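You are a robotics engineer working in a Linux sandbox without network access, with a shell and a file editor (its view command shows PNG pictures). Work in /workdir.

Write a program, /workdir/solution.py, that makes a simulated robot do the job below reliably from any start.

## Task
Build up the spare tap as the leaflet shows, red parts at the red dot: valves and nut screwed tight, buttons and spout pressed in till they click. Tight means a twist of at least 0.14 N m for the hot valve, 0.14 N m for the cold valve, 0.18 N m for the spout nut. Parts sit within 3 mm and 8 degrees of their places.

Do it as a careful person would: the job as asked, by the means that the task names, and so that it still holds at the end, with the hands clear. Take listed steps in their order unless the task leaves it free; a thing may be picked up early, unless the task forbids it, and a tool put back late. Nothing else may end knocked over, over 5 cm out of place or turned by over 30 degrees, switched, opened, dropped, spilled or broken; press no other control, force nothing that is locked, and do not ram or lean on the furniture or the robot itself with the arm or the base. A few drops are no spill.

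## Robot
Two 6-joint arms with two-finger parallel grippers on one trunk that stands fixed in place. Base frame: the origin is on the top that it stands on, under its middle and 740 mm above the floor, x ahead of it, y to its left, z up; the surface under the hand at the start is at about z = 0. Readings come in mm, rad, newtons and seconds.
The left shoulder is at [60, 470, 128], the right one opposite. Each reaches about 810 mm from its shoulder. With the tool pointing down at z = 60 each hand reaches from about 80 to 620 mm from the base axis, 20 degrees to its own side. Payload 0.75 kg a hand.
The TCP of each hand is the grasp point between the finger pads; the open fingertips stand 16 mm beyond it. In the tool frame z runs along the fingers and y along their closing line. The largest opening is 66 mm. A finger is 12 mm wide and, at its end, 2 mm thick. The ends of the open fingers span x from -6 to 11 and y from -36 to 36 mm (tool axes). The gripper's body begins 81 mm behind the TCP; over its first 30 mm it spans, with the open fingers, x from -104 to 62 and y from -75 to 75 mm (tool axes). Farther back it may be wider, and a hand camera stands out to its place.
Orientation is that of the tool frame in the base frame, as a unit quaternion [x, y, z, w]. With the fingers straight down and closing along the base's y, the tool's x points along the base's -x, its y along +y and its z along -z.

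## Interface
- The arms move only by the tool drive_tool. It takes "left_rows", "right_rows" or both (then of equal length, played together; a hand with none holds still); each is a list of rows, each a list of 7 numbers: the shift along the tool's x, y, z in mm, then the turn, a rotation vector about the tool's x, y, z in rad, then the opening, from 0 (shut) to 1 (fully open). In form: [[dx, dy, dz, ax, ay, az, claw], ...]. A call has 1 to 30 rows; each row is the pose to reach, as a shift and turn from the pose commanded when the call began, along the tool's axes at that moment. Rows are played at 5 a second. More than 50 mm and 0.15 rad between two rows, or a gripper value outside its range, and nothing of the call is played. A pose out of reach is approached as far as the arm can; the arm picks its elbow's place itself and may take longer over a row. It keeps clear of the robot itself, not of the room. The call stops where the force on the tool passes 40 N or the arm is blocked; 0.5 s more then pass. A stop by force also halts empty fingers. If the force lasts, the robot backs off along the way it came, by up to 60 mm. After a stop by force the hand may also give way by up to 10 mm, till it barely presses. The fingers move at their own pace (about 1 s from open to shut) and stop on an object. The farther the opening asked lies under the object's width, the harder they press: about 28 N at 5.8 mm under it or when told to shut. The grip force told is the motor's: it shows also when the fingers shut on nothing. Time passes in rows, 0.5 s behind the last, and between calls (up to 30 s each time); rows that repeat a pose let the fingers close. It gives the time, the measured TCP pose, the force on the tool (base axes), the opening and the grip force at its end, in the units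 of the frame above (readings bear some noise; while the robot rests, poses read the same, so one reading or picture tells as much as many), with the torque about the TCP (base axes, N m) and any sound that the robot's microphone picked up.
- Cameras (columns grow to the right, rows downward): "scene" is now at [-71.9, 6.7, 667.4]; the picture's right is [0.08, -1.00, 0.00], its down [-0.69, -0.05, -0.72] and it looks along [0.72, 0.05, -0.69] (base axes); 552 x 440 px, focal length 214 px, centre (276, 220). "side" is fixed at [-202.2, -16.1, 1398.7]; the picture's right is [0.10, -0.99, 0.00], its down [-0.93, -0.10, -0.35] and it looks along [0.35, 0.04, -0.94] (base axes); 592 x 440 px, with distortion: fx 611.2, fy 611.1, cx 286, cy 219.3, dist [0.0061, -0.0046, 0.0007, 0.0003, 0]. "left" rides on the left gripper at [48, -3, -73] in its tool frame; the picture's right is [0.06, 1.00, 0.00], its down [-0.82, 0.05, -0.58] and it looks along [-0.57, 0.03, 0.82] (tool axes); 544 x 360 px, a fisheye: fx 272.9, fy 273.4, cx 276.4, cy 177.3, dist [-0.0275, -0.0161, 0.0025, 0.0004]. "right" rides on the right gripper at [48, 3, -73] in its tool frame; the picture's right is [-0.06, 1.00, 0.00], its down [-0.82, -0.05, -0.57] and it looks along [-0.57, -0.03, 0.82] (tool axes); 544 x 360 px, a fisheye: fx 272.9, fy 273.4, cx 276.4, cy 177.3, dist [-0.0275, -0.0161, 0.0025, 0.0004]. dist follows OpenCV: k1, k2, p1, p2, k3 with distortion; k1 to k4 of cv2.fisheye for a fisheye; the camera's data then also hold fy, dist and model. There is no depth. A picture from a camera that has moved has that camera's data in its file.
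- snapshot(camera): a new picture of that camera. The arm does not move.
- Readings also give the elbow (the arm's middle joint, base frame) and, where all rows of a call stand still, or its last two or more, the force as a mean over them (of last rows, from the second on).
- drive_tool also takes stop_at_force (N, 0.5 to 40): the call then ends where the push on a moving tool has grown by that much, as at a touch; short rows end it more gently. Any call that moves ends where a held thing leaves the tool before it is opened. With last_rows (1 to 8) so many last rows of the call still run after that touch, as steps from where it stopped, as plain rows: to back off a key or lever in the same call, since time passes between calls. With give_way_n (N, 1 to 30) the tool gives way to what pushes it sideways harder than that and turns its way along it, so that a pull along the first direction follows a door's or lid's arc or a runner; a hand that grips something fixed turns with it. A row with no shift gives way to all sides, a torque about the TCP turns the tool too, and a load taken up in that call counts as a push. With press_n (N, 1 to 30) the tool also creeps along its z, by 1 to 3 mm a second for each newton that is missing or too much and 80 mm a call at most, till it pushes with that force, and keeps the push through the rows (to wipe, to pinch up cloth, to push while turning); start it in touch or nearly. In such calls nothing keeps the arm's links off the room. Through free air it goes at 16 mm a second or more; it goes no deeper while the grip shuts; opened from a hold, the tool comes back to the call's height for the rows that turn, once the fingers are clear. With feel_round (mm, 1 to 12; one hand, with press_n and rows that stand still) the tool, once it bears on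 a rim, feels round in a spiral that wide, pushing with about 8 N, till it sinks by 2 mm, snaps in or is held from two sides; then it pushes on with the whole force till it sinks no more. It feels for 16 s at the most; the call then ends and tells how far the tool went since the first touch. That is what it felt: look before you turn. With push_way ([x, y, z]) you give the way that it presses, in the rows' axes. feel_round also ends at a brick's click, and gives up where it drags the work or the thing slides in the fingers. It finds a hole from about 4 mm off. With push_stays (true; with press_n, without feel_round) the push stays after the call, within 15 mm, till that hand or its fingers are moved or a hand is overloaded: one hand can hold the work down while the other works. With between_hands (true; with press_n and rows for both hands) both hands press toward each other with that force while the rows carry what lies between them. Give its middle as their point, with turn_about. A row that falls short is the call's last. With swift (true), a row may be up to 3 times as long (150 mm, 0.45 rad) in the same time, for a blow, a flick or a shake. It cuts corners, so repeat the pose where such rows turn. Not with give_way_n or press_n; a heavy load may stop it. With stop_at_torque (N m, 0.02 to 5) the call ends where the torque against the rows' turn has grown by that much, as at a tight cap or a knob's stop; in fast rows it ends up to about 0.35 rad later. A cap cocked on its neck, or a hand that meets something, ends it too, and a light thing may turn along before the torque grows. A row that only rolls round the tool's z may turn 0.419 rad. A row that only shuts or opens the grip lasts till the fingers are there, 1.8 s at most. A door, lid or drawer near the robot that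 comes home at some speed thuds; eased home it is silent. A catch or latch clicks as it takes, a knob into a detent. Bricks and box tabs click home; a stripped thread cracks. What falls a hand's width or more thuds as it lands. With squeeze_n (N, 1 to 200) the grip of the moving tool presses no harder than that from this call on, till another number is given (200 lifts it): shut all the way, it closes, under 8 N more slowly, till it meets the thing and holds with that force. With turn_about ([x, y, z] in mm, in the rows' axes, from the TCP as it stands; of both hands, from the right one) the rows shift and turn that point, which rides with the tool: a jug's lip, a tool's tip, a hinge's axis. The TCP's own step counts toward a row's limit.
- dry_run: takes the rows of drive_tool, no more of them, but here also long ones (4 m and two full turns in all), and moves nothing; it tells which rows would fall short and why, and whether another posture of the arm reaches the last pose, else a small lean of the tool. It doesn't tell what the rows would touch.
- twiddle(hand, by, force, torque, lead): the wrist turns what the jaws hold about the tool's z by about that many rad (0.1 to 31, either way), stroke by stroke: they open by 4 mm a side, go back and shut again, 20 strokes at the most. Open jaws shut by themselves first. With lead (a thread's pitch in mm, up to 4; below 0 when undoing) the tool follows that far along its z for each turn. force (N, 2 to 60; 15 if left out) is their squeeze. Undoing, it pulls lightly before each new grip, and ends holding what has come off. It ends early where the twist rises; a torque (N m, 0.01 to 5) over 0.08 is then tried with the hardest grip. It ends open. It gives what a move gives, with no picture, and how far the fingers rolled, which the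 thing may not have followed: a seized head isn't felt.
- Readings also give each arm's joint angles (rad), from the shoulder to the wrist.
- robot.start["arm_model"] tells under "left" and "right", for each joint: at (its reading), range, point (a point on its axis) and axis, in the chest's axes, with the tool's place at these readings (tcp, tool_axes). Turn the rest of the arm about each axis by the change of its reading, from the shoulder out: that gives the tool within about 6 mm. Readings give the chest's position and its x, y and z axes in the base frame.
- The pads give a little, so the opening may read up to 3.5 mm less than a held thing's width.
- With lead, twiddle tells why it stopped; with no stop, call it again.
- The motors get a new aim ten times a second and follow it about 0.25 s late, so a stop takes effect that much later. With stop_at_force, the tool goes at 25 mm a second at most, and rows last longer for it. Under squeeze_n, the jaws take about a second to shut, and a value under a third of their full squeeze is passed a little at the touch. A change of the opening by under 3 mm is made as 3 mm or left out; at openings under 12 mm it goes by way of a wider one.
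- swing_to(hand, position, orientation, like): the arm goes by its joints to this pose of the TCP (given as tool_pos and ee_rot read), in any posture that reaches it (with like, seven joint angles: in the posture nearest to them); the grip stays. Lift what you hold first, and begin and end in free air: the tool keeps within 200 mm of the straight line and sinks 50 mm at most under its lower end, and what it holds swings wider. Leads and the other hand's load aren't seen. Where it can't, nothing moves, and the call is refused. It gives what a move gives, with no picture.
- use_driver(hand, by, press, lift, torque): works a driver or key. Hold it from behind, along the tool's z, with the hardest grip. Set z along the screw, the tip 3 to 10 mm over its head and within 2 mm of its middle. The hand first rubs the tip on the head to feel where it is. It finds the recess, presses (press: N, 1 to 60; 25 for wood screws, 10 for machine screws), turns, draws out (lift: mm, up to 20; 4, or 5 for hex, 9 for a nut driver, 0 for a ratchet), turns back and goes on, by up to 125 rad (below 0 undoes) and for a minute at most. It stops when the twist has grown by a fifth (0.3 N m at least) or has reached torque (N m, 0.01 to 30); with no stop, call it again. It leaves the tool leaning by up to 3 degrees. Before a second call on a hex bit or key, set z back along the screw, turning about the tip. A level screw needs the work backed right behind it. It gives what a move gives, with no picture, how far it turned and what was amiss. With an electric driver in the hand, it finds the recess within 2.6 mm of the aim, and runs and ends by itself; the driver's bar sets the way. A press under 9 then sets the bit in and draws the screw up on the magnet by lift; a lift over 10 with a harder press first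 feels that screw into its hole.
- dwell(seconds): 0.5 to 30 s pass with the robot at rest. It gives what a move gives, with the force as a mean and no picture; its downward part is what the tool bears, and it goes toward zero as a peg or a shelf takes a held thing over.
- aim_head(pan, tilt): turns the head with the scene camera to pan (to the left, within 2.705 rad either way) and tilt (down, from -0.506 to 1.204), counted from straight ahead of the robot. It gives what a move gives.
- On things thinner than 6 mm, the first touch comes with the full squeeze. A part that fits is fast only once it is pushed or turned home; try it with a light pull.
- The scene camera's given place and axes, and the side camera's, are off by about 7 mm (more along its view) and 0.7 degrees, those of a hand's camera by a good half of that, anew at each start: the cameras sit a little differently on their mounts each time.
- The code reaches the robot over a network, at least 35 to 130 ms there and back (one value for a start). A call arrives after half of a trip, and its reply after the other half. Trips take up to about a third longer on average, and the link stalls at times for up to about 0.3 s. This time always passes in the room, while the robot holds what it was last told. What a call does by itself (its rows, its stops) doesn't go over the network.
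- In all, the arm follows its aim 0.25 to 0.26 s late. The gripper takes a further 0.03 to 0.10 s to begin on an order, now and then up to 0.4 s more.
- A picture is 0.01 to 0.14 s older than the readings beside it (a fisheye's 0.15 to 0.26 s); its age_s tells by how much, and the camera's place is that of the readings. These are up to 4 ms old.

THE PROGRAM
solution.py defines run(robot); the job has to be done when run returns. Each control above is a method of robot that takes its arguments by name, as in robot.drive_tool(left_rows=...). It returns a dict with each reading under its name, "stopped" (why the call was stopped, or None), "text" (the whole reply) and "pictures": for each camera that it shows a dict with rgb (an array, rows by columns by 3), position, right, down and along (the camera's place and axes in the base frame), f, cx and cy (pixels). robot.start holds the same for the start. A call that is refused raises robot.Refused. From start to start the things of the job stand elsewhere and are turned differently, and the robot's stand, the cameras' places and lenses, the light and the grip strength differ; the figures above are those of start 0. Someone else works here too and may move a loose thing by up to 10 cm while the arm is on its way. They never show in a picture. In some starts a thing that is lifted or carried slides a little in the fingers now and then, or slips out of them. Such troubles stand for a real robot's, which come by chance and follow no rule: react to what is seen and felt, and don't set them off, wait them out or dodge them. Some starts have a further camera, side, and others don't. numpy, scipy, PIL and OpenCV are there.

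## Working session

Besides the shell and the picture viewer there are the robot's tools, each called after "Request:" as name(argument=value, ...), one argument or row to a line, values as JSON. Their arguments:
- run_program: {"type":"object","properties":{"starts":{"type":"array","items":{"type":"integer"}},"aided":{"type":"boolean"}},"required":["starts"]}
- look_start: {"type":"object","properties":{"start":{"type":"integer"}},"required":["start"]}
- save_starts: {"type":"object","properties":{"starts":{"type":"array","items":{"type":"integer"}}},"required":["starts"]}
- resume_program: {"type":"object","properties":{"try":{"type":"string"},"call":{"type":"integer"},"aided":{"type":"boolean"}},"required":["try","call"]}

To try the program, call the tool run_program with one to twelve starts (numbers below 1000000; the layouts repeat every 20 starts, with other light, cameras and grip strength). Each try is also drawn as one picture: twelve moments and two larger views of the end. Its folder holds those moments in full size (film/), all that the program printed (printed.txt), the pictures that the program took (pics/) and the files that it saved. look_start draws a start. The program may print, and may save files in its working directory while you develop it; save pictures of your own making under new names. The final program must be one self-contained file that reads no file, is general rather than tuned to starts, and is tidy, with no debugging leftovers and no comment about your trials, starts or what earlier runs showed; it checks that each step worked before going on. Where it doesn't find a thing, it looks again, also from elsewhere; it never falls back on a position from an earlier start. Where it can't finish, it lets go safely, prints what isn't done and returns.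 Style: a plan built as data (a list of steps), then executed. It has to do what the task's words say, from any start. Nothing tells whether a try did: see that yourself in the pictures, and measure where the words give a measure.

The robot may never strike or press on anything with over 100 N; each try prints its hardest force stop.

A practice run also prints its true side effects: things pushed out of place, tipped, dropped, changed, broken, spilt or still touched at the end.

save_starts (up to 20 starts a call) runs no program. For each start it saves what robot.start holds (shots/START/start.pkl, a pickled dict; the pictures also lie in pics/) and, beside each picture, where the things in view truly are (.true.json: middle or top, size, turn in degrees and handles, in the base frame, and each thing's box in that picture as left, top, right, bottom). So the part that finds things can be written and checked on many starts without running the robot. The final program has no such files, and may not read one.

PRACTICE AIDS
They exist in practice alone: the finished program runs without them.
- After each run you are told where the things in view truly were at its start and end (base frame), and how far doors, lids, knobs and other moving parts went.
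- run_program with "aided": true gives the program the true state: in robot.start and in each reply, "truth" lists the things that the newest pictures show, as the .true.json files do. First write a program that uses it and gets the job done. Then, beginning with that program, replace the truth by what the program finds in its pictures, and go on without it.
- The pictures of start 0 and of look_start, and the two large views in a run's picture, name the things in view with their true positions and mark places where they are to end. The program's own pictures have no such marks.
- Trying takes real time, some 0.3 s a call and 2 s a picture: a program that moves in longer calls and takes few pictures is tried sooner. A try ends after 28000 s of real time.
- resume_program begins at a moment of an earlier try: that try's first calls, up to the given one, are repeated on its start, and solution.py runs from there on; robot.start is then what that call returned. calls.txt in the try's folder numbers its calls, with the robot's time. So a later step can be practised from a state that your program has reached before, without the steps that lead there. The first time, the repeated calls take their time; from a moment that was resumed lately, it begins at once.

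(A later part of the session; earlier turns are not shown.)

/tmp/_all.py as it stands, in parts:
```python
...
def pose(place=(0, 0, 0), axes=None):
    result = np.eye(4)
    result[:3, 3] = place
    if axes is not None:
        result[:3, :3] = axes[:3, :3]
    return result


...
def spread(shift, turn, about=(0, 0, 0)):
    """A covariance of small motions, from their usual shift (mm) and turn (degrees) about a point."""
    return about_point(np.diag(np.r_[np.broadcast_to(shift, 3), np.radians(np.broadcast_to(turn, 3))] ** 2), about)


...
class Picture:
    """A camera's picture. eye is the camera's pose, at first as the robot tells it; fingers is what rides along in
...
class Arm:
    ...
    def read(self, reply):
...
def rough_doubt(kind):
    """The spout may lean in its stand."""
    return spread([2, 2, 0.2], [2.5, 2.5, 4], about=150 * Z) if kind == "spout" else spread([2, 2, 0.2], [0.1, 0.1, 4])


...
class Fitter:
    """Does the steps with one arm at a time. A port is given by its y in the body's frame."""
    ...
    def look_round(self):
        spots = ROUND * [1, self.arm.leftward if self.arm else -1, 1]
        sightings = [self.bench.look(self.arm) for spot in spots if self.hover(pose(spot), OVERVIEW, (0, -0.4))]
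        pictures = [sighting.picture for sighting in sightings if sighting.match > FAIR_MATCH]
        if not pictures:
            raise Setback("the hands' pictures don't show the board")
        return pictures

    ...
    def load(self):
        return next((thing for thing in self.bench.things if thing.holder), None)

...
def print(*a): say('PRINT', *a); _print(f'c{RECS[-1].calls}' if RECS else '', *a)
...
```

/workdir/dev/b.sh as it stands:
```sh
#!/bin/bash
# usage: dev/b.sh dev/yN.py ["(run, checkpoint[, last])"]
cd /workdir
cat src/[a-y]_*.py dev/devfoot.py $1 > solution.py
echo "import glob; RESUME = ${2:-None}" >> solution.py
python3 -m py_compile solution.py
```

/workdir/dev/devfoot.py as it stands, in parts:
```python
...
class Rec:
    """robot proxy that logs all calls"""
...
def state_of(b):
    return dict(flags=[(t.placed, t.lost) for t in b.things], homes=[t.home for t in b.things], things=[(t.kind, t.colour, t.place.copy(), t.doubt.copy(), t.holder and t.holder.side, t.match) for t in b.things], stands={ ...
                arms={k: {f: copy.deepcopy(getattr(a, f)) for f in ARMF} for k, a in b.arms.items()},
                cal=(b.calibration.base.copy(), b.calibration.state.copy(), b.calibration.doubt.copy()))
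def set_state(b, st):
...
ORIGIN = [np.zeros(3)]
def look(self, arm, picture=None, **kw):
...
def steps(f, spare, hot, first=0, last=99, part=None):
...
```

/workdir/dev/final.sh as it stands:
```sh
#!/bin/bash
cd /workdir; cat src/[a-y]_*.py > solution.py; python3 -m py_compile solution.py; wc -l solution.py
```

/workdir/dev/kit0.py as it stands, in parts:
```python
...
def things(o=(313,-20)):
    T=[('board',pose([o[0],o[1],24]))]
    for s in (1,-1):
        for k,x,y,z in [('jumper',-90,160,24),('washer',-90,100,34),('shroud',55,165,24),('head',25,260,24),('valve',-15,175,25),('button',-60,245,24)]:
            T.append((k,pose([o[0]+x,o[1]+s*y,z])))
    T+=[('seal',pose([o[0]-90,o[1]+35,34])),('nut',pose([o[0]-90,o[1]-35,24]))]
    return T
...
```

```bash
cd /workdir; cmp solution.py dev/final_v4.py && echo same; cat dev/devfoot.py; sed -n 118,170p src/e_bench.py; ls dev/y*.py; sed -n 355,385p runs/081_start713/calls.txt | tr '\n' ';'
```

```text
same


# ======================= development only =======================
import pickle, os, time, copy, sys, traceback
np.set_printoptions(precision=1, suppress=True, linewidth=200)
VERB = [1]; NL = [0]; RECS = []; LOG = []
def say(*a):
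    LOG.append(' '.join(str(x) for x in a))
    if RECS: open('trace.txt', 'a').write(LOG[-1] + '\n')
class Rec:
    """robot proxy that logs all calls"""
    def __init__(s, robot, start=None):
        s._r = robot; s.start = start or robot.start; s.Refused = robot.Refused; s.calls = 0; s.log = []; s.truth = robot.start.get('truth'); s.t = 0; s.shot = robot.start['pictures'].get('left'); s.known = {}; RECS.append(s)
    def __getattr__(s, name):
        f = getattr(s._r, name)
        def call(**kw):
            t0 = time.time(); r = f(**kw); s.calls += 1; r['wall'] = time.time() - t0
            s.log.append((name, kw, {k: v for k, v in r.items() if k not in ('pictures', 'text')}))
            if 'truth' in r: s.truth = r['truth']
            if 't' in r: s.t = r['t']
            if name == 'snapshot': s.shot = r['pictures'][kw['camera']]
            extra = [l for l in r.get('text', '').split('\n') if name != 'snapshot' and l and not l.startswith(('t:', 'left', 'right', 'chest', 'head pan', 'stops so far'))]
            if extra or r.get('stopped'): say(f'   [{s.calls} {name}] ' + ' | '.join(extra))
            return r
        return call
ARMF = ('joints', 'width', 'mount', 'aim', 'opening', 'droop', 'adrift', 'clicked', 'force', 'torque')
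def state_of(b):
    return dict(flags=[(t.placed, t.lost) for t in b.things], homes=[t.home for t in b.things], things=[(t.kind, t.colour, t.place.copy(), t.doubt.copy(), t.holder and t.holder.side, t.match) for t in b.things], stands={i: b.things.index(t.stand) for i, t in enumerate(b.things) if t.stand},
                arms={k: {f: copy.deepcopy(getattr(a, f)) for f in ARMF} for k, a in b.arms.items()},
                cal=(b.calibration.base.copy(), b.calibration.state.copy(), b.calibration.doubt.copy()))
def set_state(b, st):
    b.things = []
    for kind, colour, place, doubt, holder, seen in st['things']:
        t = Thing(kind, place.copy(), doubt.copy(), colour); t.holder = holder and b.arms[holder]; t.match = seen; b.things.append(t)
    b.board, b.body = b.things[:2]
    for t, h in zip(b.things, st.get('homes') or [t.place for t in b.things]): t.home = h
    for t, h in zip(b.things, st.get('flags', [])): t.placed, t.lost = h
    for i, k in st.get('stands', {}).items(): b.things[i].stand = b.things[k]
    for k, a in b.arms.items():
        for f in ARMF: setattr(a, f, copy.deepcopy(st['arms'][k].get(f, False)))
    b.calibration.base, b.calibration.state, b.calibration.doubt = (x.copy() for x in st['cal'])
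_look = Bench.look
FOCUS = [None]
NAMES = {'jumper': 'jumper', 'washer': 'washer', 'valve': 't valve|d valve', 'seal': 'seal', 'nut': 'nut', 'shroud': 'shroud', 'head': 'head', 'button': 'button', 'spout': 'neck'}
HALF = {'jumper': 17.6, 'washer': 1.1, 'valve': 34.6, 'seal': 1.8, 'nut': 9.2, 'shroud': 17.2, 'head': 9.1, 'button': 5.7}
def true_of(b, part, truth=None, origin=None):
    """nearest true thing of that kind: centre in the board's frame, yaw, tilt"""
    truth = truth or b.robot.truth
    if not truth: return None
    origin = ORIGIN[0] if origin is None else origin
    c = [(np.array(t['centre']) - origin, t['yaw'], t['tilt']) for t in truth if any(n in t['name'] for n in NAMES[part.kind].split('|'))]
    return min(c, key=lambda x: np.linalg.norm(x[0] - part.where()[:3, 3]), default=None)
ORIGIN = [np.zeros(3)]
def look(self, arm, picture=None, **kw):
    if picture is not None and self.robot.calls == 0: self.robot.shot = self.robot.start['pictures'][arm.side]
    picture = picture or self.snapshot(arm)
    before = state_of(self); e0 = arm.tool(); t0 = time.process_time()
    s = _look(self, arm, picture, **kw)
    d = step_to(e0, arm.tool()); p = FOCUS[0]
    shot = dict(self.robot.shot); ok, shot['rgb'] = cv2.imencode('.png', picture.rgb)
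    pickle.dump(dict(shot=shot, side=arm.side, before=before, after=state_of(self), eye=picture.eye, match=s.match, truth=self.robot.truth, call=self.robot.calls, origin=ORIGIN[0],
                     focus=self.things.index(p) if p in self.things else None, matches={self.things.index(t): (m, s.samples[t]) for t, m in s.matches.items()}), open(f'L{NL[0]:03d}.pkl', 'wb'))
    line = f'  L{NL[0]} {arm.side[0]} c{self.robot.calls} m{s.match:.2f} corr{d[:3]} F{arm.force} cpu{time.process_time()-t0:.1f}'
    if p is not None:
        W = p.where(); t = true_of(self, p)
        line += f' | {p.kind} m{s.matches.get(p, 0):.2f}/{s.samples.get(p, 0)} at{W[:3,3]} tilt{np.degrees(W[:2,2])} yaw{np.degrees(heading(W[:3,0])):.0f}'
        if p.holder: line += f' hand{p.place[:3,3]}'
        if t: line += f' true{t[0] - Z * HALF.get(p.kind, 0)} {t[1]} {t[2]}'
    say(line); NL[0] += 1
    return s
Bench.look = look
def traced(cls, name, show=lambda *a, **k: ''):
    f = getattr(cls, name)
    def g(self, *a, **k):
        r = f(self, *a, **k); say(f'    {name}', show(self, r, *a, **k)); return r
    setattr(cls, name, g)
def yaw_of(T): return np.degrees(heading(-T[:3, 0]))
traced(Arm, 'jaws', lambda s, r, *a, **k: f'{a[0]} -> {s.width} grip {s.robot.log[-1][2][s.side + "_gripper_force"]}')
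traced(Arm, 'trim', lambda s, r, g, p, *a, **k: f'{r} c{s.robot.calls} miss{s.miss(g, p)[:3]}')
traced(Arm, 'peck', lambda s, r, st, p, *a, **k: f'c{s.robot.calls} step{st[:3]} -> {apply(s.tool(), p)} F{s.force}')
traced(Arm, 'roll', lambda s, r, a, *x, **k: f'{a:.3f} q{s.joints[5]:.3f} twist {s.twist():.2f} w{s.width} F{s.force}')
traced(Arm, 'bear', lambda s, r, f, p, *a: f'{f:.0f} F{s.force} T{10*s.torque} at{apply(s.tool(), p)} w{s.width}')
traced(Fitter, 'travel', lambda s, r, g: f'{s.arm.side[0]} c{s.arm.robot.calls} to{g[:3,3]} yaw{yaw_of(g):.0f} miss{s.arm.miss(g, Z)[:3]} elbow{s.arm.joints[2]:.2f}')
def down(p, yaw=0): return pose(p, rot(Z * np.radians(yaw)) @ DOWN)
def lean(p, yaw, tilt): return pose(p, rot(Z * np.radians(yaw)) @ rot(-Y * np.radians(tilt)) @ DOWN)
def pack(p): return {k: (cv2.imencode('.png', v)[1] if k == 'rgb' else v) for k, v in p.shot.items()}, p.eye
def unpack(shot, eye):
    p = Picture({**shot, 'rgb': cv2.imdecode(shot['rgb'], 1)}); p.eye = eye; return p
_pinit = Picture.__init__
def pinit(self, shot): _pinit(self, shot); self.shot = shot
Picture.__init__ = pinit
traced(Fitter, 'inspect', lambda s, r, part, *a: f'{r} {part.kind} at{apply(part.place, Z * HALF.get(part.kind, 0))} tilt{np.degrees(tilt_of(part.place)):.0f} m{LASTF[0].match:.2f}/{LASTF[0].samples:.0f} true{true_of(s.bench, part)}')
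_fits = fits_near; LASTF = [0]
def fits_near(*a):
    r = _fits(*a); LASTF[0] = r[0]; return r
traced(Fitter, 'choose_hand', lambda s, r, *a, **k: f'{r[0]:.0f} {r[1].side}' + (f' lean{np.degrees(angle_between(r[2].tool[:3, 2], -Z)):.0f} spare{r[2].spare} own{r[2].cost:.0f}' if r[2] else ''))
traced(Fitter, 'free_spot', lambda s, r, *a: f'{r[:3, 3]} tilt{np.degrees(tilt_of(r)):.0f}')
def checkpoint(f, name, spare, hot, part=None):
    b = f.bench; gone = part is not None and part not in b.things
    if gone: b.things.append(part)
    st = state_of(b); st.update(calls=b.robot.calls, start={k: v for k, v in b.robot.start.items()}, NL=NL[0], origin=ORIGIN[0], arm=f.arm and f.arm.side, grip=f.grip and (f.grip.tool, f.grip.approach, tuple(f.grip.hold)),
        spare=[b.things.index(t) for t in spare], hot=hot, part=b.things.index(part) if part else None, first=[pack(p) for p in f.first_round])
    if gone: b.things.remove(part)
    st['start']['pictures'] = {k: v for k, v in st['start']['pictures'].items() if k != 'side'}
    pickle.dump(st, open(f'ck_{name}.pkl', 'wb')); say('checkpoint', name, 'after call', b.robot.calls)
def restore(robot, path):
    st = pickle.load(open(path, 'rb'))
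    f = Fitter(Rec(robot, st['start'])); b = f.bench; set_state(b, st); b.robot.calls = st['calls']; NL[0] = st['NL']; ORIGIN[0] = st['origin']
    f.arm = st['arm'] and b.arms[st['arm']]; f.grip = st.get('grip') and Grip(*st['grip'][:2], Hold(*st['grip'][2])); f.first_round = [unpack(*p) for p in st.get('first', [])]
    return f, [b.things[i] for i in st['spare']], st['hot'], st['part'] and b.things[st['part']]
_print = print
def print(*a): say('PRINT', *a); _print(f'c{RECS[-1].calls}' if RECS else '', *a)
real_run = run
def run(robot):
    t0 = time.time()
    try: experiment(robot)
    except Exception: print(traceback.format_exc()[-500:].replace('^', '').replace('~', ''))
    finally:
        print('wall', round(time.time() - t0), 'cpu', round(time.process_time()))
        if RECS: pickle.dump(RECS[-1].log, open('log.pkl', 'wb'))
_rec = Fitter.recover
def steps(f, spare, hot, first=0, last=99, part=None):
    b = f.bench; count = [0]
    def recover(self, p, port, lost):
        count[0] += 1; checkpoint(f, f'{n}_{count[0]}', spare, hot, p); _rec(self, p, port, lost)
    Fitter.recover = recover
    for n, step in list(enumerate(PLAN))[first:last]:
        port = step.port * hot
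        if part is None:
            checkpoint(f, n, spare, hot)
            part = min((p for p in spare if (p.kind, p.colour) == (step.kind, step.colour)), key=lambda p: abs(p.place[1, 3] - port)); spare.remove(part)
        else:
            def once(f, part, port, skill=step.skill, todo=[1]):
                if todo: todo.pop(); raise Lost('resumed')
                return skill(f, part, port)
            step = step._replace(skill=once)
        say('STEP', n, step.text); FOCUS[0] = part
        carry_out(f, step, part, port); part = None
    checkpoint(f, last, spare, hot); f.withdraw(False); print('done', NL[0], 'looks')
def find_board(robot):
    """The board's rough pose in the base frame, from the head's camera."""
    shot = robot.start["pictures"]["scene"]
    for pan, tilt in ((0, 0.95), (0.3, 0.85), (-0.3, 0.85), (0, 0.7), (0, 0.8)):
        finds = [locate([Picture(shot)], SHAPES["board"][:1], pose([320, y, 24]), spread([60, 70, 5], [0.5, 0.5, 8]))
                 for y in (0, -60, 60)]
        best = max(finds, key=lambda find: find.match)
        if best.match > 0.24:
            return best.place
        robot.aim_head(pan=pan, tilt=tilt)
        shot = robot.snapshot(camera="scene")["pictures"]["scene"]
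    raise Setback("the board isn't in sight")


class Bench:
    """The arms and the things on the board."""

    def __init__(self, robot):
        self.robot = robot
        self.calibration = Calibration(inverse(find_board(robot)), spread([8, 8, 6], [0.6, 0.6, 1]))
        self.arms = {side: Arm(robot, side, self.calibration) for side in ("left", "right")}
        self.board = Thing("board", np.eye(4), spread(0.01, 0.001))
        self.body = Thing("body", pose([10, 0, 0]), spread([0.5, 0.5, 0.01], [0.005, 0.005, 0.3]))
        self.things = [self.board, self.body]

    def snapshot(self, arm):
        picture = Picture(self.robot.snapshot(camera=arm.side)["pictures"][arm.side])
        picture.eye = arm.tool() @ arm.mount
        return picture

    def look(self, arm, picture=None):
        """Takes a picture and learns from it where the hand is, and the things that match it.
        Where it matches badly, the board may have slid."""
        picture = picture or self.snapshot(arm)
        rates = self.calibration.camera_rates(arm)
        for slide in (0, 4, 12):
            doubt = self.calibration.doubt.copy()
            doubt[:6, :6] += spread([slide, slide, 0], [0, 0, slide / 5])
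            sighting = Sighting(self.things, arm, picture, rates @ doubt @ rates.T)
            if sighting.match > FAIR_MATCH + 0.03 * (slide > 0):
                self.calibration.doubt = doubt
                self.calibration.learn(rates, step_to(sighting.expected, picture.eye), sighting.camera_doubt)
                break
        else:
            sighting = Sighting(self.things, arm, picture, rates @ self.calibration.doubt @ rates.T)
        for thing in self.things:
            thing.match = sighting.matches.get(thing, 0.0) * (thing.holder is arm or sighting.match > FAIR_MATCH)
            if thing.match > FAINT_MATCH:
                thing.place, thing.doubt = sighting.places[thing], sighting.doubts[thing]
        return sighting
dev/y1.py
dev/y2.py
dev/y3.py
dev/y4.py
dev/y5.py
dev/y6.py
dev/yd.py
dev/ye.py
355 707.6 s drive_tool;356 709.8 s drive_tool;357 715.9 s drive_tool;358 716.2 s snapshot;359 719.2 s drive_tool;360 719.5 s snapshot;361 722.5 s drive_tool;362 722.8 s snapshot;363 725.8 s drive_tool;364 726.2 s snapshot;365 729.6 s drive_tool;366 730.6 s swing_to;367 734.2 s drive_tool;368 734.5 s snapshot;369 737.6 s drive_tool;370 737.9 s snapshot;371 741.0 s drive_tool;372 741.3 s snapshot;373 744.3 s drive_tool;374 744.5 s snapshot;375 775.3 s drive_tool;376 778.6 s drive_tool;377 778.9 s snapshot;378 809.8 s drive_tool;379 811.3 s drive_tool;380 812.8 s drive_tool;381 814.9 s drive_tool;382 817.8 s drive_tool;383 818.2 s snapshot;384 821.5 s drive_tool;385 821.7 s snapshot;
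```

Request:
save_starts(
  starts=[713],
)

```text
shots/713: start.pkl, pics/000_scene.true.json, pics/000_right.true.json, pics/000_left.true.json, pics/000_side.true.json
```

```bash
cd /workdir; cat > dev/y7.py <<'EOF'
def experiment(robot):
    start = pickle.load(open('/workdir/shots/713/start.pkl', 'rb')); ORIGIN[0] = np.array([313., -20, 24])
    f = Fitter(Rec(robot, start)); b = f.bench
    for arm in b.arms.values(): b.look(arm, Picture(start['pictures'][arm.side]))
    st = pickle.load(open('/workdir/runs/079_start517/ck_8.pkl', 'rb')); mine = state_of(b)
    set_state(b, dict(st, arms=mine['arms'], cal=mine['cal'])); b.robot.calls = 502
    for t in b.things[2:]:
        if 'stand' not in t.kind: t.doubt = t.doubt + (rough_doubt(t.kind) if not t.placed else spread(0.5, [0.3, 0.3, 20]))
    spare, hot = [b.things[i] for i in st['spare']], st['hot']
    part = min((t for t in spare if t.kind == 'shroud'), key=lambda t: t.place[1, 3]); part.place = pose([108, -183, 0])
    r = b.robot.dwell(seconds=0.5)
    for arm in b.arms.values():
        arm.read(r); arm.aim, arm.opening = arm.joints, arm.width; f.arm = arm; b.look(arm)
    f.first_round = f.look_round()
    steps(f, spare, hot, 8, 9)
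EOF
sed -i "s/s.shot = robot.start\['pictures'\].get('left')/s.shot = s.start['pictures'].get('left')/" dev/devfoot.py; dev/b.sh dev/y7.py
```

```text
(no output)
```

Request:
resume_program(
  try="081_start713",
  call=502,
)

```text
start 713: the program ran to its end; ended at 1529 s after 84 calls; force stops 0; side effects: none; picture: runs/084_start713/film.png
truly, at the start (base frame, mm): valve jumper middle [223.0, 140.0, 42.0], turned -90.0 degrees; fibre washer middle [223.0, 80.0, 35.0], turned -90.0 degrees; valve shroud middle [368.0, 145.0, 41.0], turned -90.0 degrees; cross head middle [338.0, 240.0, 33.0], turned -110.0 degrees; valve jumper middle [223.0, -180.0, 42.0], turned -90.0 degrees; fibre washer middle [223.0, -120.0, 35.0], turned -90.0 degrees; valve shroud middle [368.0, -185.0, 41.0], turned -90.0 degrees; cross head middle [338.0, -280.0, 33.0], turned -70.0 degrees; spout seal middle [223.0, 15.0, 36.0], turned -90.0 degrees; hot valve middle [298.0, 155.0, 60.0], turned -90.0 degrees; index button middle [253.0, 225.0, 30.0], turned -90.0 degrees; cold valve middle [298.0, -195.0, 60.0], turned -90.0 degrees; index button middle [253.0, -265.0, 30.0], turned -90.0 degrees; spout nut middle [223.0, -55.0, 33.0], turned -90.0 degrees; swan neck spout middle [425.0, -205.0, 117.0], turned -180.0 degrees; mixer body middle [350.0, -20.0, 56.0], turned -90.0 degrees
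truly, at the end (base frame, mm): valve jumper middle [324.0, 54.0, 78.0], turned -91.0 degrees; fibre washer middle [323.0, 55.0, 81.0], turned -76.0 degrees; valve shroud middle [368.0, 145.0, 41.0], turned -90.0 degrees; cross head middle [338.0, 240.0, 33.0], turned -110.0 degrees; valve jumper middle [323.0, -96.0, 78.0], turned -105.0 degrees; fibre washer middle [322.0, -96.0, 81.0], turned -106.0 degrees; valve shroud middle [323.0, -95.0, 99.0], turned 176.0 degrees; cross head middle [338.0, -280.0, 33.0], turned -70.0 degrees; spout seal middle [324.0, -20.0, 88.0], turned -106.0 degrees; hot valve middle [323.0, 55.0, 106.0], turned -76.0 degrees; index button middle [253.0, 225.0, 30.0], turned -90.0 degrees; cold valve middle [322.0, -95.0, 106.0], turned -76.0 degrees; index button middle [253.0, -265.0, 30.0], turned -90.0 degrees; spout nut middle [323.0, -20.0, 84.0], turned -132.0 degrees; swan neck spout middle [424.0, -205.0, 117.0], turned -179.0 degrees; mixer body middle [349.0, -21.0, 56.0], turned -90.0 degrees
c586 done 36 looks
c586 wall 242 cpu 63
```

```bash
cd /workdir; dev/final.sh; grep -E "choose|free_spot|jaws|inspect|PRINT|trim" runs/084_start713/trace.txt | cut -c1-130; grep -E "^  L(1[2-9])" runs/084_start713/trace.txt | cut -c1-150; ls runs/084_start713/pics/*.png | sed 's/.*\///; s/.png//' | sed -n 10,20p | tr '\n' ' '
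```

```text
2314 solution.py
    choose_hand inf left
    choose_hand 543 right lean40 spare9 own453
    choose_hand inf left
    trim None c531 miss[-0.6 -0.7 -0.6]
    jaws 0 -> 36.9 grip 32.9
    free_spot [ -90.2 -182.1    2.1] tilt4
    inspect True shroud at[ -90.4 -182.8   17.1] tilt0 m0.36/559 trueNone
    choose_hand 0 right lean0 spare20 own0
    choose_hand inf left
    trim None c569 miss[ 0.6 -0.   0.2]
    jaws 0 -> 36.7 grip 33.1
PRINT done 36 looks
PRINT wall 242 cpu 63
  L12 r c528 m0.32 corr[0.9 1.3 0.1] F[0.1 0.7 2. ] cpu0.3 | shroud m0.35/135 at[ 107.9 -182.6    0. ] tilt[0. 0.] yaw-0
  L13 r c530 m0.34 corr[ 0.4 -0.2 -0.2] F[-0.2 -0.8  0.7] cpu0.3 | shroud m0.36/216 at[ 107.8 -182.9    0.1] tilt[-0.  0.] yaw0
  L14 r c534 m0.34 corr[ 0.1 -0.2 -0.2] F[ 1.3  0.4 -1.2] cpu0.2 | shroud m0.35/204 at[ 107.9 -182.5    0.1] tilt[-0.2  0.1] yaw0
  L15 r c536 m0.29 corr[0.1 0.4 0.1] F[ 0.9  1.5 -1.8] cpu0.2 | shroud m0.35/202 at[  62.5 -184.2   53.8] tilt[-1.2  0.2] yaw-0 hand[-14.6   0.3  28.5
  L16 r c538 m0.28 corr[-0.3  0.4  0.3] F[0.9 0.6 0.2] cpu0.2 | shroud m0.37/202 at[ -92.1 -183.3   44.8] tilt[ 0.9 -3.7] yaw-94 hand[-14.5   0.2  28.
  L17 r c543 m0.23 corr[ 0.  -0.6  0.7] F[-0.8  0.3 -1.3] cpu0.3 | shroud m0.21/73 at[ -91.2 -183.2    1.3] tilt[ 1.2 -1.9] yaw-93
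  L18 r c545 m0.23 corr[-0.1  0.3 -0.4] F[3.1 2.1 0.6] cpu0.3 | shroud m0.00/0 at[ -91.2 -183.2    1.3] tilt[ 1.2 -1.9] yaw-93
  L19 r c547 m0.25 corr[-0.4 -0.2  0. ] F[0.5 2.4 0.8] cpu0.3 | shroud m0.28/74 at[ -91.3 -182.9    1.4] tilt[ 1.1 -1.5] yaw-93
583_left 587_right 590_right 594_right 596_right 598_right 603_right 605_right 607_right 609_right 612_left 
```

View /workdir/runs/084_start713/film.png

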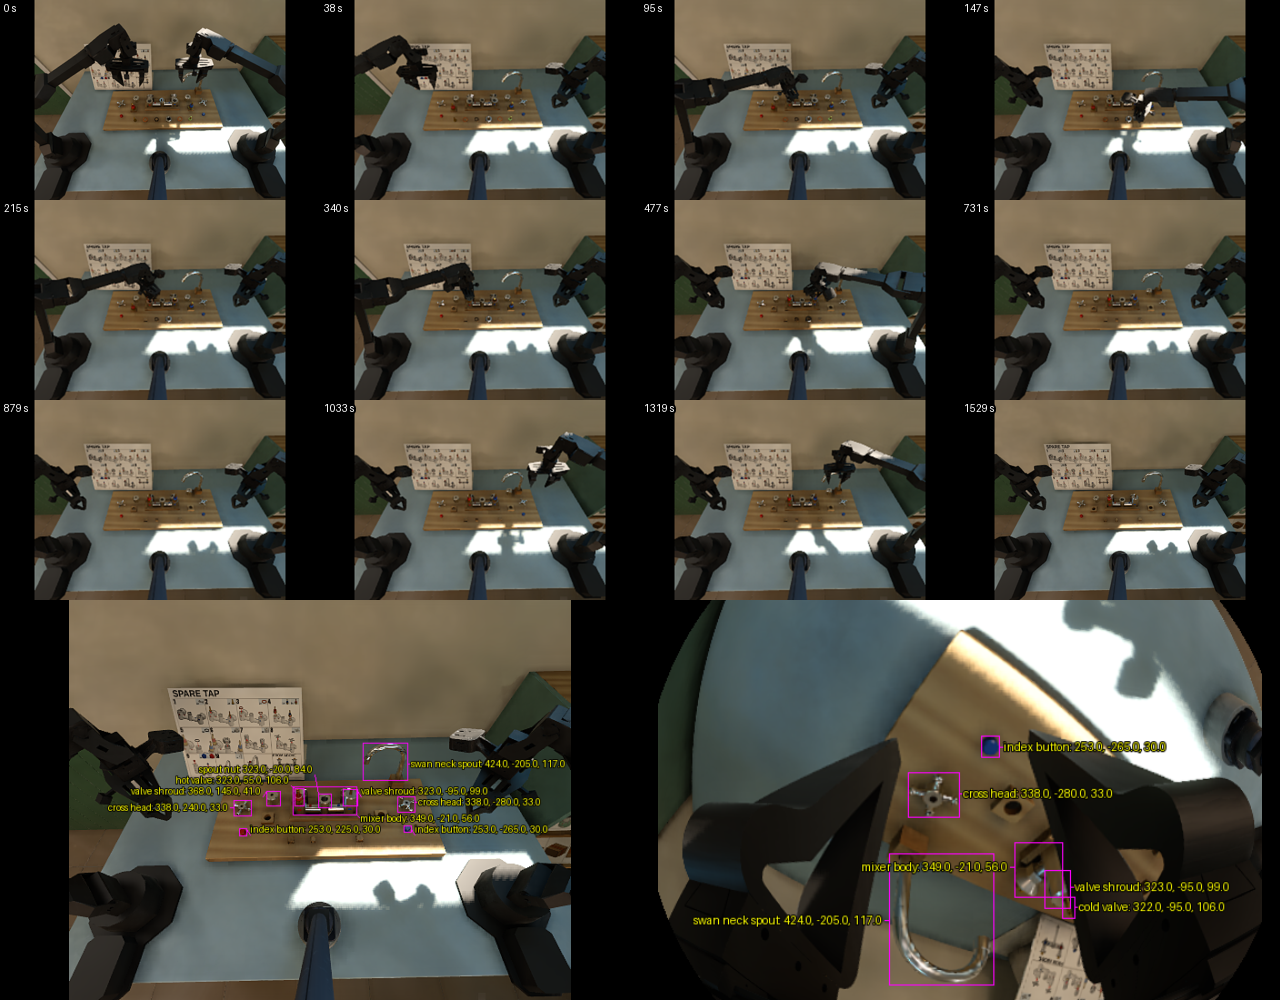

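```bash
cd /workdir; cmp solution.py dev/final_v4.py && echo "clean v4"
```

```text
clean v4
```

Request:
run_program(
  starts=[823,825,828,830,831,832,833,834],
)

```text
start 823: the program ran to its end; ended at 1058 s after 636 calls; force stops 0; side effects: none; picture: runs/085_start823/film.png
truly, at the start (base frame, mm): valve jumper middle [173.0, 140.0, 42.0], turned -90.0 degrees; fibre washer middle [173.0, 80.0, 35.0], turned -90.0 degrees; valve shroud middle [318.0, 145.0, 41.0], turned -90.0 degrees; cross head middle [288.0, 240.0, 33.0], turned -110.0 degrees; valve jumper middle [173.0, -180.0, 42.0], turned -90.0 degrees; fibre washer middle [173.0, -120.0, 35.0], turned -90.0 degrees; valve shroud middle [318.0, -185.0, 41.0], turned -90.0 degrees; cross head middle [288.0, -280.0, 33.0], turned -70.0 degrees; spout seal middle [173.0, 15.0, 36.0], turned -90.0 degrees; hot valve middle [248.0, 155.0, 60.0], turned -90.0 degrees; index button middle [203.0, 225.0, 30.0], turned -90.0 degrees; cold valve middle [248.0, -195.0, 60.0], turned -90.0 degrees; index button middle [203.0, -265.0, 30.0], turned -90.0 degrees; spout nut middle [173.0, -55.0, 33.0], turned -90.0 degrees; swan neck spout middle [375.0, -205.0, 117.0], turned -180.0 degrees; mixer body middle [300.0, -20.0, 56.0], turned -90.0 degrees
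truly, at the end (base frame, mm): valve jumper middle [273.0, 55.0, 78.0], turned -49.0 degrees; fibre washer middle [274.0, 55.0, 81.0], turned -59.0 degrees; valve shroud middle [275.0, 56.0, 99.0], turned -120.0 degrees; cross head middle [274.0, 55.0, 125.0], turned -90.0 degrees; valve jumper middle [273.0, -95.0, 78.0], turned -86.0 degrees; fibre washer middle [274.0, -95.0, 81.0], turned -123.0 degrees; valve shroud middle [274.0, -95.0, 99.0], turned -134.0 degrees; cross head middle [273.0, -94.0, 125.0], turned 0.0 degrees; spout seal middle [273.0, -20.0, 88.0], turned -105.0 degrees; hot valve middle [274.0, 55.0, 106.0], turned -100.0 degrees; index button middle [274.0, 55.0, 141.0], turned -71.0 degrees; cold valve middle [273.0, -95.0, 106.0], turned -105.0 degrees; index button middle [273.0, -95.0, 141.0], turned -119.0 degrees; spout nut middle [273.0, -20.0, 84.0], turned 166.0 degrees; swan neck spout middle [217.0, -21.0, 153.0], turned -89.0 degrees; mixer leaflet middle [525.0, 199.0, 133.0], turned -91.0 degrees
The tap is built.

start 825: the program ran to its end; ended at 1187 s after 671 calls; force stops 0; side effects: none; picture: runs/085_start825/film.png
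truly, at the start (base frame, mm): valve jumper middle [173.0, 140.0, 42.0], turned -90.0 degrees; fibre washer middle [173.0, 80.0, 35.0], turned -90.0 degrees; valve shroud middle [318.0, 145.0, 41.0], turned -90.0 degrees; cross head middle [288.0, 240.0, 33.0], turned -110.0 degrees; valve jumper middle [173.0, -180.0, 42.0], turned -90.0 degrees; fibre washer middle [173.0, -120.0, 35.0], turned -90.0 degrees; valve shroud middle [318.0, -185.0, 41.0], turned -90.0 degrees; cross head middle [288.0, -280.0, 33.0], turned -70.0 degrees; spout seal middle [173.0, 15.0, 36.0], turned -90.0 degrees; hot valve middle [248.0, 155.0, 60.0], turned -90.0 degrees; index button middle [203.0, 225.0, 30.0], turned -90.0 degrees; cold valve middle [248.0, -195.0, 60.0], turned -90.0 degrees; index button middle [203.0, -265.0, 30.0], turned -90.0 degrees; spout nut middle [173.0, -55.0, 33.0], turned -90.0 degrees; swan neck spout middle [375.0, -205.0, 117.0], turned -180.0 degrees; mixer body middle [300.0, -20.0, 56.0], turned -90.0 degrees
truly, at the end (base frame, mm): valve jumper middle [274.0, 53.0, 78.0], turned -76.0 degrees; fibre washer middle [273.0, 54.0, 81.0], turned -57.0 degrees; valve shroud middle [274.0, 55.0, 99.0], turned -120.0 degrees; cross head middle [273.0, 55.0, 125.0], turned -88.0 degrees; valve jumper middle [273.0, -95.0, 78.0], turned -106.0 degrees; fibre washer middle [272.0, -96.0, 81.0], turned -90.0 degrees; valve shroud middle [273.0, -95.0, 99.0], turned 146.0 degrees; cross head middle [273.0, -96.0, 125.0], turned -1.0 degrees; spout seal middle [273.0, -20.0, 88.0], turned -106.0 degrees; hot valve middle [273.0, 55.0, 106.0], turned -107.0 degrees; index button middle [273.0, 55.0, 141.0], turned -98.0 degrees; cold valve middle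 [272.0, -95.0, 106.0], turned -75.0 degrees; index button middle [273.0, -95.0, 141.0], turned -106.0 degrees; spout nut middle [273.0, -20.0, 84.0], turned -145.0 degrees; swan neck spout middle [217.0, -20.0, 153.0], turned -90.0 degrees; mixer leaflet middle [531.0, 225.0, 133.0], turned -90.0 degrees
cross head onto the hot valve: the left arm stopped: stopped in row 9 (left hand): the held thing left the tool; the commanded pose is now the measured one
The tap is built.

start 828: the program ran to its end; ended at 1086 s after 631 calls; force stops 0; side effects: none; picture: runs/085_start828/film.png
truly, at the start (base frame, mm): valve jumper middle [223.0, 90.0, 42.0], turned -90.0 degrees; fibre washer middle [223.0, 30.0, 35.0], turned -90.0 degrees; valve shroud middle [368.0, 95.0, 41.0], turned -90.0 degrees; cross head middle [338.0, 190.0, 33.0], turned -110.0 degrees; valve jumper middle [223.0, -230.0, 42.0], turned -90.0 degrees; fibre washer middle [223.0, -170.0, 35.0], turned -90.0 degrees; valve shroud middle [368.0, -235.0, 41.0], turned -90.0 degrees; cross head middle [338.0, -330.0, 33.0], turned -70.0 degrees; spout seal middle [223.0, -35.0, 36.0], turned -90.0 degrees; hot valve middle [298.0, 105.0, 60.0], turned -90.0 degrees; index button middle [253.0, 175.0, 30.0], turned -90.0 degrees; cold valve middle [298.0, -245.0, 60.0], turned -90.0 degrees; index button middle [253.0, -315.0, 30.0], turned -90.0 degrees; spout nut middle [223.0, -105.0, 33.0], turned -90.0 degrees; swan neck spout middle [425.0, -255.0, 117.0], turned -180.0 degrees; mixer body middle [350.0, -70.0, 56.0], turned -90.0 degrees
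truly, at the end (base frame, mm): valve jumper middle [323.0, 6.0, 78.0], turned -90.0 degrees; fibre washer middle [323.0, 5.0, 81.0], turned -106.0 degrees; valve shroud middle [323.0, 5.0, 99.0], turned -60.0 degrees; cross head middle [324.0, 5.0, 125.0], turned -89.0 degrees; fibre washer middle [322.0, -145.0, 81.0], turned -106.0 degrees; valve shroud middle [323.0, -146.0, 99.0], turned 165.0 degrees; cross head middle [323.0, -145.0, 125.0], turned -1.0 degrees; spout seal middle [323.0, -71.0, 88.0], turned -105.0 degrees; hot valve middle [323.0, 5.0, 106.0], turned -106.0 degrees; index button middle [323.0, 5.0, 141.0], turned -75.0 degrees; index button middle [323.0, -145.0, 141.0], turned -105.0 degrees; spout nut middle [323.0, -70.0, 84.0], turned -152.0 degrees; swan neck spout middle [267.0, -70.0, 153.0], turned -90.0 degrees; mixer body middle [349.0, -70.0, 56.0], turned -90.0 degrees; mixer board middle [313.0, -70.0, 30.0], turned -90.0 degrees; mixer leaflet middle [570.0, 188.0, 133.0], turned -89.0 degrees
The tap is built.

start 830: the program ran to its end; ended at 1097 s after 678 calls; force stops 0; side effects: none; picture: runs/085_start830/film.png
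truly, at the start (base frame, mm): valve jumper middle [273.0, 140.0, 42.0], turned -90.0 degrees; fibre washer middle [273.0, 80.0, 35.0], turned -90.0 degrees; valve shroud middle [418.0, 145.0, 41.0], turned -90.0 degrees; cross head middle [388.0, 240.0, 33.0], turned -110.0 degrees; valve jumper middle [273.0, -180.0, 42.0], turned -90.0 degrees; fibre washer middle [273.0, -120.0, 35.0], turned -90.0 degrees; valve shroud middle [418.0, -185.0, 41.0], turned -90.0 degrees; cross head middle [388.0, -280.0, 33.0], turned -70.0 degrees; spout seal middle [273.0, 15.0, 36.0], turned -90.0 degrees; hot valve middle [348.0, 155.0, 60.0], turned -90.0 degrees; index button middle [303.0, 225.0, 30.0], turned -90.0 degrees; cold valve middle [348.0, -195.0, 60.0], turned -90.0 degrees; index button middle [303.0, -265.0, 30.0], turned -90.0 degrees; spout nut middle [273.0, -55.0, 33.0], turned -90.0 degrees; swan neck spout middle [475.0, -205.0, 117.0], turned -180.0 degrees; mixer body middle [400.0, -20.0, 56.0], turned -90.0 degrees
truly, at the end (base frame, mm): valve jumper middle [373.0, 55.0, 78.0], turned -76.0 degrees; fibre washer middle [372.0, 55.0, 81.0], turned -77.0 degrees; valve shroud middle [373.0, 55.0, 99.0], turned -120.0 degrees; cross head middle [373.0, 55.0, 125.0], turned -90.0 degrees; valve jumper middle [373.0, -95.0, 78.0], turned -90.0 degrees; fibre washer middle [373.0, -94.0, 81.0], turned -119.0 degrees; valve shroud middle [373.0, -94.0, 99.0], turned 47.0 degrees; cross head middle [373.0, -95.0, 125.0], turned 1.0 degrees; spout seal middle [373.0, -20.0, 88.0], turned -106.0 degrees; hot valve middle [373.0, 55.0, 106.0], turned -105.0 degrees; index button middle [373.0, 55.0, 141.0], turned -76.0 degrees; cold valve middle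 [373.0, -95.0, 106.0], turned -73.0 degrees; index button middle [373.0, -95.0, 141.0], turned -43.0 degrees; spout nut middle [373.0, -20.0, 84.0], turned 112.0 degrees; swan neck spout middle [317.0, -20.0, 153.0], turned -90.0 degrees; mixer body middle [399.0, -20.0, 56.0], turned -90.0 degrees
The tap is built.

start 831: the program ran to its end; ended at 1243 s after 739 calls; force stops 0; side effects: none; picture: runs/085_start831/film.png
truly, at the start (base frame, mm): valve jumper middle [273.0, 190.0, 42.0], turned -90.0 degrees; fibre washer middle [273.0, 130.0, 35.0], turned -90.0 degrees; valve shroud middle [418.0, 195.0, 41.0], turned -90.0 degrees; cross head middle [388.0, 290.0, 33.0], turned -110.0 degrees; valve jumper middle [273.0, -130.0, 42.0], turned -90.0 degrees; fibre washer middle [273.0, -70.0, 35.0], turned -90.0 degrees; valve shroud middle [418.0, -135.0, 41.0], turned -90.0 degrees; cross head middle [388.0, -230.0, 33.0], turned -70.0 degrees; spout seal middle [273.0, 65.0, 36.0], turned -90.0 degrees; hot valve middle [348.0, 205.0, 60.0], turned -90.0 degrees; index button middle [303.0, 275.0, 30.0], turned -90.0 degrees; cold valve middle [348.0, -145.0, 60.0], turned -90.0 degrees; index button middle [303.0, -215.0, 30.0], turned -90.0 degrees; spout nut middle [273.0, -5.0, 33.0], turned -90.0 degrees; swan neck spout middle [475.0, -155.0, 117.0], turned -180.0 degrees; mixer body middle [399.0, 30.0, 56.0], turned -90.0 degrees
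truly, at the end (base frame, mm): valve jumper middle [374.0, 106.0, 78.0], turned -115.0 degrees; fibre washer middle [373.0, 105.0, 81.0], turned -71.0 degrees; valve shroud middle [374.0, 106.0, 99.0], turned -105.0 degrees; cross head middle [374.0, 106.0, 125.0], turned -88.0 degrees; valve jumper middle [374.0, -44.0, 78.0], turned -90.0 degrees; fibre washer middle [373.0, -44.0, 81.0], turned -105.0 degrees; valve shroud middle [374.0, -43.0, 99.0], turned -60.0 degrees; cross head middle [374.0, -44.0, 125.0], turned 0.0 degrees; spout seal middle [373.0, 31.0, 88.0], turned -76.0 degrees; hot valve middle [373.0, 106.0, 106.0], turned -106.0 degrees; index button middle [373.0, 106.0, 141.0], turned -105.0 degrees; cold valve middle [373.0, -44.0, 106.0], turned -74.0 degrees; index button middle [373.0, -44.0, 141.0], turned -105.0 degrees; spout nut middle [373.0, 31.0, 84.0], turned -176.0 degrees; swan neck spout middle [317.0, 31.0, 153.0], turned -90.0 degrees; mixer body middle [400.0, 31.0, 56.0], turned -90.0 degrees
jumper into the hot port: the jumper isn't where it was
spout pressed in: the spout doesn't click
The tap is built.

start 832: the program ran to its end; ended at 1256 s after 619 calls; force stops 0; side effects: none; picture: runs/085_start832/film.png
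truly, at the start (base frame, mm): valve jumper middle [173.0, 140.0, 42.0], turned -90.0 degrees; fibre washer middle [173.0, 80.0, 35.0], turned -90.0 degrees; valve shroud middle [318.0, 145.0, 41.0], turned -90.0 degrees; cross head middle [288.0, 240.0, 33.0], turned -110.0 degrees; valve jumper middle [173.0, -180.0, 42.0], turned -90.0 degrees; fibre washer middle [173.0, -120.0, 35.0], turned -90.0 degrees; valve shroud middle [318.0, -185.0, 41.0], turned -90.0 degrees; cross head middle [288.0, -280.0, 33.0], turned -70.0 degrees; spout seal middle [173.0, 15.0, 36.0], turned -90.0 degrees; hot valve middle [248.0, 155.0, 60.0], turned -90.0 degrees; index button middle [203.0, 225.0, 30.0], turned -90.0 degrees; cold valve middle [248.0, -195.0, 60.0], turned -90.0 degrees; index button middle [203.0, -265.0, 30.0], turned -90.0 degrees; spout nut middle [173.0, -55.0, 33.0], turned -90.0 degrees; swan neck spout middle [375.0, -205.0, 117.0], turned -180.0 degrees; mixer body middle [300.0, -20.0, 56.0], turned -90.0 degrees
truly, at the end (base frame, mm): valve jumper middle [274.0, 54.0, 78.0], turned -75.0 degrees; fibre washer middle [274.0, 54.0, 81.0], turned -55.0 degrees; valve shroud middle [318.0, 145.0, 41.0], turned -90.0 degrees; cross head middle [288.0, 240.0, 33.0], turned -110.0 degrees; valve jumper middle [272.0, -96.0, 78.0], turned -93.0 degrees; fibre washer middle [272.0, -96.0, 81.0], turned -100.0 degrees; valve shroud middle [371.0, -192.0, 41.0], turned -92.0 degrees; cross head middle [288.0, -280.0, 33.0], turned -70.0 degrees; spout seal middle [273.0, -20.0, 88.0], turned -107.0 degrees; hot valve middle [274.0, 54.0, 106.0], turned -100.0 degrees; index button middle [203.0, 225.0, 30.0], turned -90.0 degrees; cold valve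 middle [272.0, -96.0, 106.0], turned -101.0 degrees; index button middle [203.0, -265.0, 30.0], turned -90.0 degrees; spout nut middle [273.0, -21.0, 84.0], turned 129.0 degrees; swan neck spout middle [372.0, -205.0, 116.0], turned -178.0 degrees; mixer leaflet middle [516.0, 242.0, 133.0], turned -90.0 degrees
shroud over the cold valve: the shroud isn't where it was
shroud over the cold valve: the right hand finds no free way
shroud over the cold valve: the right hand finds no free way
shroud over the cold valve: the right hand finds no free way
shroud over the cold valve: the right hand finds no free way
shroud over the cold valve: the right hand finds no free way
shroud over the cold valve: the right hand finds no free way
Giving up: the right hand finds no free way
Not done: shroud over the cold valve; shroud over the hot valve; cross head onto the hot valve; cross head onto the cold valve; blue button pressed in; red button pressed in; spout pressed in

start 833: the program ran to its end; ended at 1054 s after 626 calls; force stops 0; side effects: none; picture: runs/085_start833/film.png
truly, at the start (base frame, mm): valve jumper middle [223.0, 140.0, 42.0], turned -90.0 degrees; fibre washer middle [223.0, 80.0, 35.0], turned -90.0 degrees; valve shroud middle [368.0, 145.0, 41.0], turned -90.0 degrees; cross head middle [338.0, 240.0, 33.0], turned -110.0 degrees; valve jumper middle [223.0, -180.0, 42.0], turned -90.0 degrees; fibre washer middle [223.0, -120.0, 35.0], turned -90.0 degrees; valve shroud middle [368.0, -185.0, 41.0], turned -90.0 degrees; cross head middle [338.0, -280.0, 33.0], turned -70.0 degrees; spout seal middle [223.0, 15.0, 36.0], turned -90.0 degrees; hot valve middle [298.0, 155.0, 60.0], turned -90.0 degrees; index button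 middle [253.0, 225.0, 30.0], turned -90.0 degrees; cold valve middle [298.0, -195.0, 60.0], turned -90.0 degrees; index button middle [253.0, -265.0, 30.0], turned -90.0 degrees; spout nut middle [223.0, -55.0, 33.0], turned -90.0 degrees; swan neck spout middle [425.0, -205.0, 117.0], turned -180.0 degrees; mixer body middle [350.0, -20.0, 56.0], turned -90.0 degrees
truly, at the end (base frame, mm): valve jumper middle [324.0, 54.0, 78.0], turned -91.0 degrees; fibre washer middle [323.0, 54.0, 81.0], turned -76.0 degrees; valve shroud middle [323.0, 56.0, 99.0], turned -120.0 degrees; cross head middle [323.0, 54.0, 125.0], turned -89.0 degrees; valve jumper middle [323.0, -94.0, 78.0], turned -105.0 degrees; fibre washer middle [322.0, -95.0, 81.0], turned -105.0 degrees; valve shroud middle [322.0, -95.0, 99.0], turned 120.0 degrees; cross head middle [323.0, -95.0, 125.0], turned 0.0 degrees; spout seal middle [323.0, -20.0, 88.0], turned -108.0 degrees; hot valve middle [324.0, 55.0, 106.0], turned -76.0 degrees; index button middle [324.0, 55.0, 141.0], turned -105.0 degrees; cold valve middle [323.0, -95.0, 106.0], turned -75.0 degrees; index button middle [323.0, -95.0, 141.0], turned -105.0 degrees; spout nut middle [323.0, -20.0, 84.0], turned 166.0 degrees; swan neck spout middle [267.0, -22.0, 153.0], turned -89.0 degrees; mixer body middle [350.0, -20.0, 56.0], turned -90.0 degrees
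The tap is built.

start 834: the program ran to its end; ended at 1234 s after 693 calls; force stops 0; side effects: none; picture: runs/085_start834/film.png
truly, at the start (base frame, mm): valve jumper middle [273.0, 190.0, 42.0], turned -90.0 degrees; fibre washer middle [273.0, 130.0, 35.0], turned -90.0 degrees; valve shroud middle [418.0, 195.0, 41.0], turned -90.0 degrees; cross head middle [388.0, 290.0, 33.0], turned -110.0 degrees; valve jumper middle [273.0, -130.0, 42.0], turned -90.0 degrees; fibre washer middle [273.0, -70.0, 35.0], turned -90.0 degrees; valve shroud middle [418.0, -135.0, 41.0], turned -90.0 degrees; cross head middle [388.0, -230.0, 33.0], turned -70.0 degrees; spout seal middle [273.0, 65.0, 36.0], turned -90.0 degrees; hot valve middle [348.0, 205.0, 60.0], turned -90.0 degrees; index button middle [303.0, 275.0, 30.0], turned -90.0 degrees; cold valve middle [348.0, -145.0, 60.0], turned -90.0 degrees; index button middle [303.0, -215.0, 30.0], turned -90.0 degrees; spout nut middle [273.0, -5.0, 33.0], turned -90.0 degrees; swan neck spout middle [475.0, -155.0, 117.0], turned -180.0 degrees; mixer body middle [399.0, 30.0, 56.0], turned -90.0 degrees
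truly, at the end (base frame, mm): valve jumper middle [374.0, 106.0, 78.0], turned -75.0 degrees; fibre washer middle [373.0, 105.0, 81.0], turned -75.0 degrees; valve shroud middle [373.0, 106.0, 99.0], turned -135.0 degrees; cross head middle [373.0, 106.0, 125.0], turned -90.0 degrees; valve jumper middle [372.0, -45.0, 78.0], turned -106.0 degrees; fibre washer middle [372.0, -45.0, 81.0], turned -106.0 degrees; valve shroud middle [372.0, -44.0, 99.0], turned 45.0 degrees; cross head middle [372.0, -45.0, 125.0], turned 0.0 degrees; spout seal middle [373.0, 31.0, 88.0], turned -76.0 degrees; hot valve middle [374.0, 105.0, 106.0], turned -108.0 degrees; index button middle [374.0, 105.0, 141.0], turned -116.0 degrees; cold valve middle [373.0, -45.0, 106.0], turned -74.0 degrees; index button middle [373.0, -45.0, 141.0], turned -105.0 degrees; spout nut middle [373.0, 30.0, 84.0], turned -131.0 degrees; swan neck spout middle [317.0, 31.0, 153.0], turned -90.0 degrees; mixer body middle [400.0, 30.0, 56.0], turned -90.0 degrees
red button pressed in: the button isn't where it was
The tap is built.
```

```bash
cd /workdir; cmp solution.py dev/final_v4.py && echo "clean v4"; python3 - <<'EOF'
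import glob,json,numpy as np
np.set_printoptions(precision=0,suppress=True)
fs=sorted(glob.glob('runs/085_start832/pics/*.json'))
fs=[f for f in fs if 'true' not in f]
for f in fs[-100:-55]:
    d=json.load(open(f)); print(f.split('/')[-1][:-5],np.array(d['position'])-[263,-20,24],end='; ')
print(len(fs),fs[-1])
EOF
```

```text
clean v4
236_right [ -25. -108.  174.]; 240_right [ 51. -49. 173.]; 248_right [ 51. -50. 172.]; 256_right [ 52. -49. 171.]; 263_right [ 50. -50. 170.]; 273_right [-35. -61. 169.]; 276_right [-34. -60. 153.]; 283_right [ 52. -48. 154.]; 285_right [ 50. -50. 167.]; 292_right [ 50. -49. 167.]; 295_right [ 49. -50. 155.]; 306_right [ 52. -56. 219.]; 308_right [-106.   -9.  132.]; 310_right [-103.   -9.   96.]; 313_right [-103.   -9.   96.]; 315_right [-103.   -9.  125.]; 317_right [-12. -39. 168.]; 319_right [-13. -39. 162.]; 321_right [-12. -37. 158.]; 330_right [-13. -37. 157.]; 333_right [-13. -39. 186.]; 335_right [ 46. -31. 177.]; 338_right [-103.  -80.  128.]; 340_right [-103.  -79.   96.]; 343_right [-102.  -80.   97.]; 345_right [-102.  -80.  124.]; 347_right [-26. -33. 176.]; 349_right [-25. -32. 164.]; 351_right [-24. -33. 155.]; 353_right [-23. -32. 154.]; 358_right [ 49.  30. 151.]; 367_right [ 49.  29. 153.]; 375_right [ 47.  29. 151.]; 382_right [ 47.  29. 150.]; 390_right [ 49.  30. 151.]; 397_right [ 46.  31. 150.]; 447_right [ 47.  30. 147.]; 454_right [ 47.  31. 150.]; 494_right [ 52. -21. 177.]; 496_right [  74. -174.  154.]; 502_right [-93. -60. 303.]; 504_right [  -6. -162.  300.]; 506_right [-134. -162.  303.]; 508_right [ -73. -258.  304.]; 513_left [-99.  51. 304.]; 172 runs/085_start832/pics/665_right.json
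```

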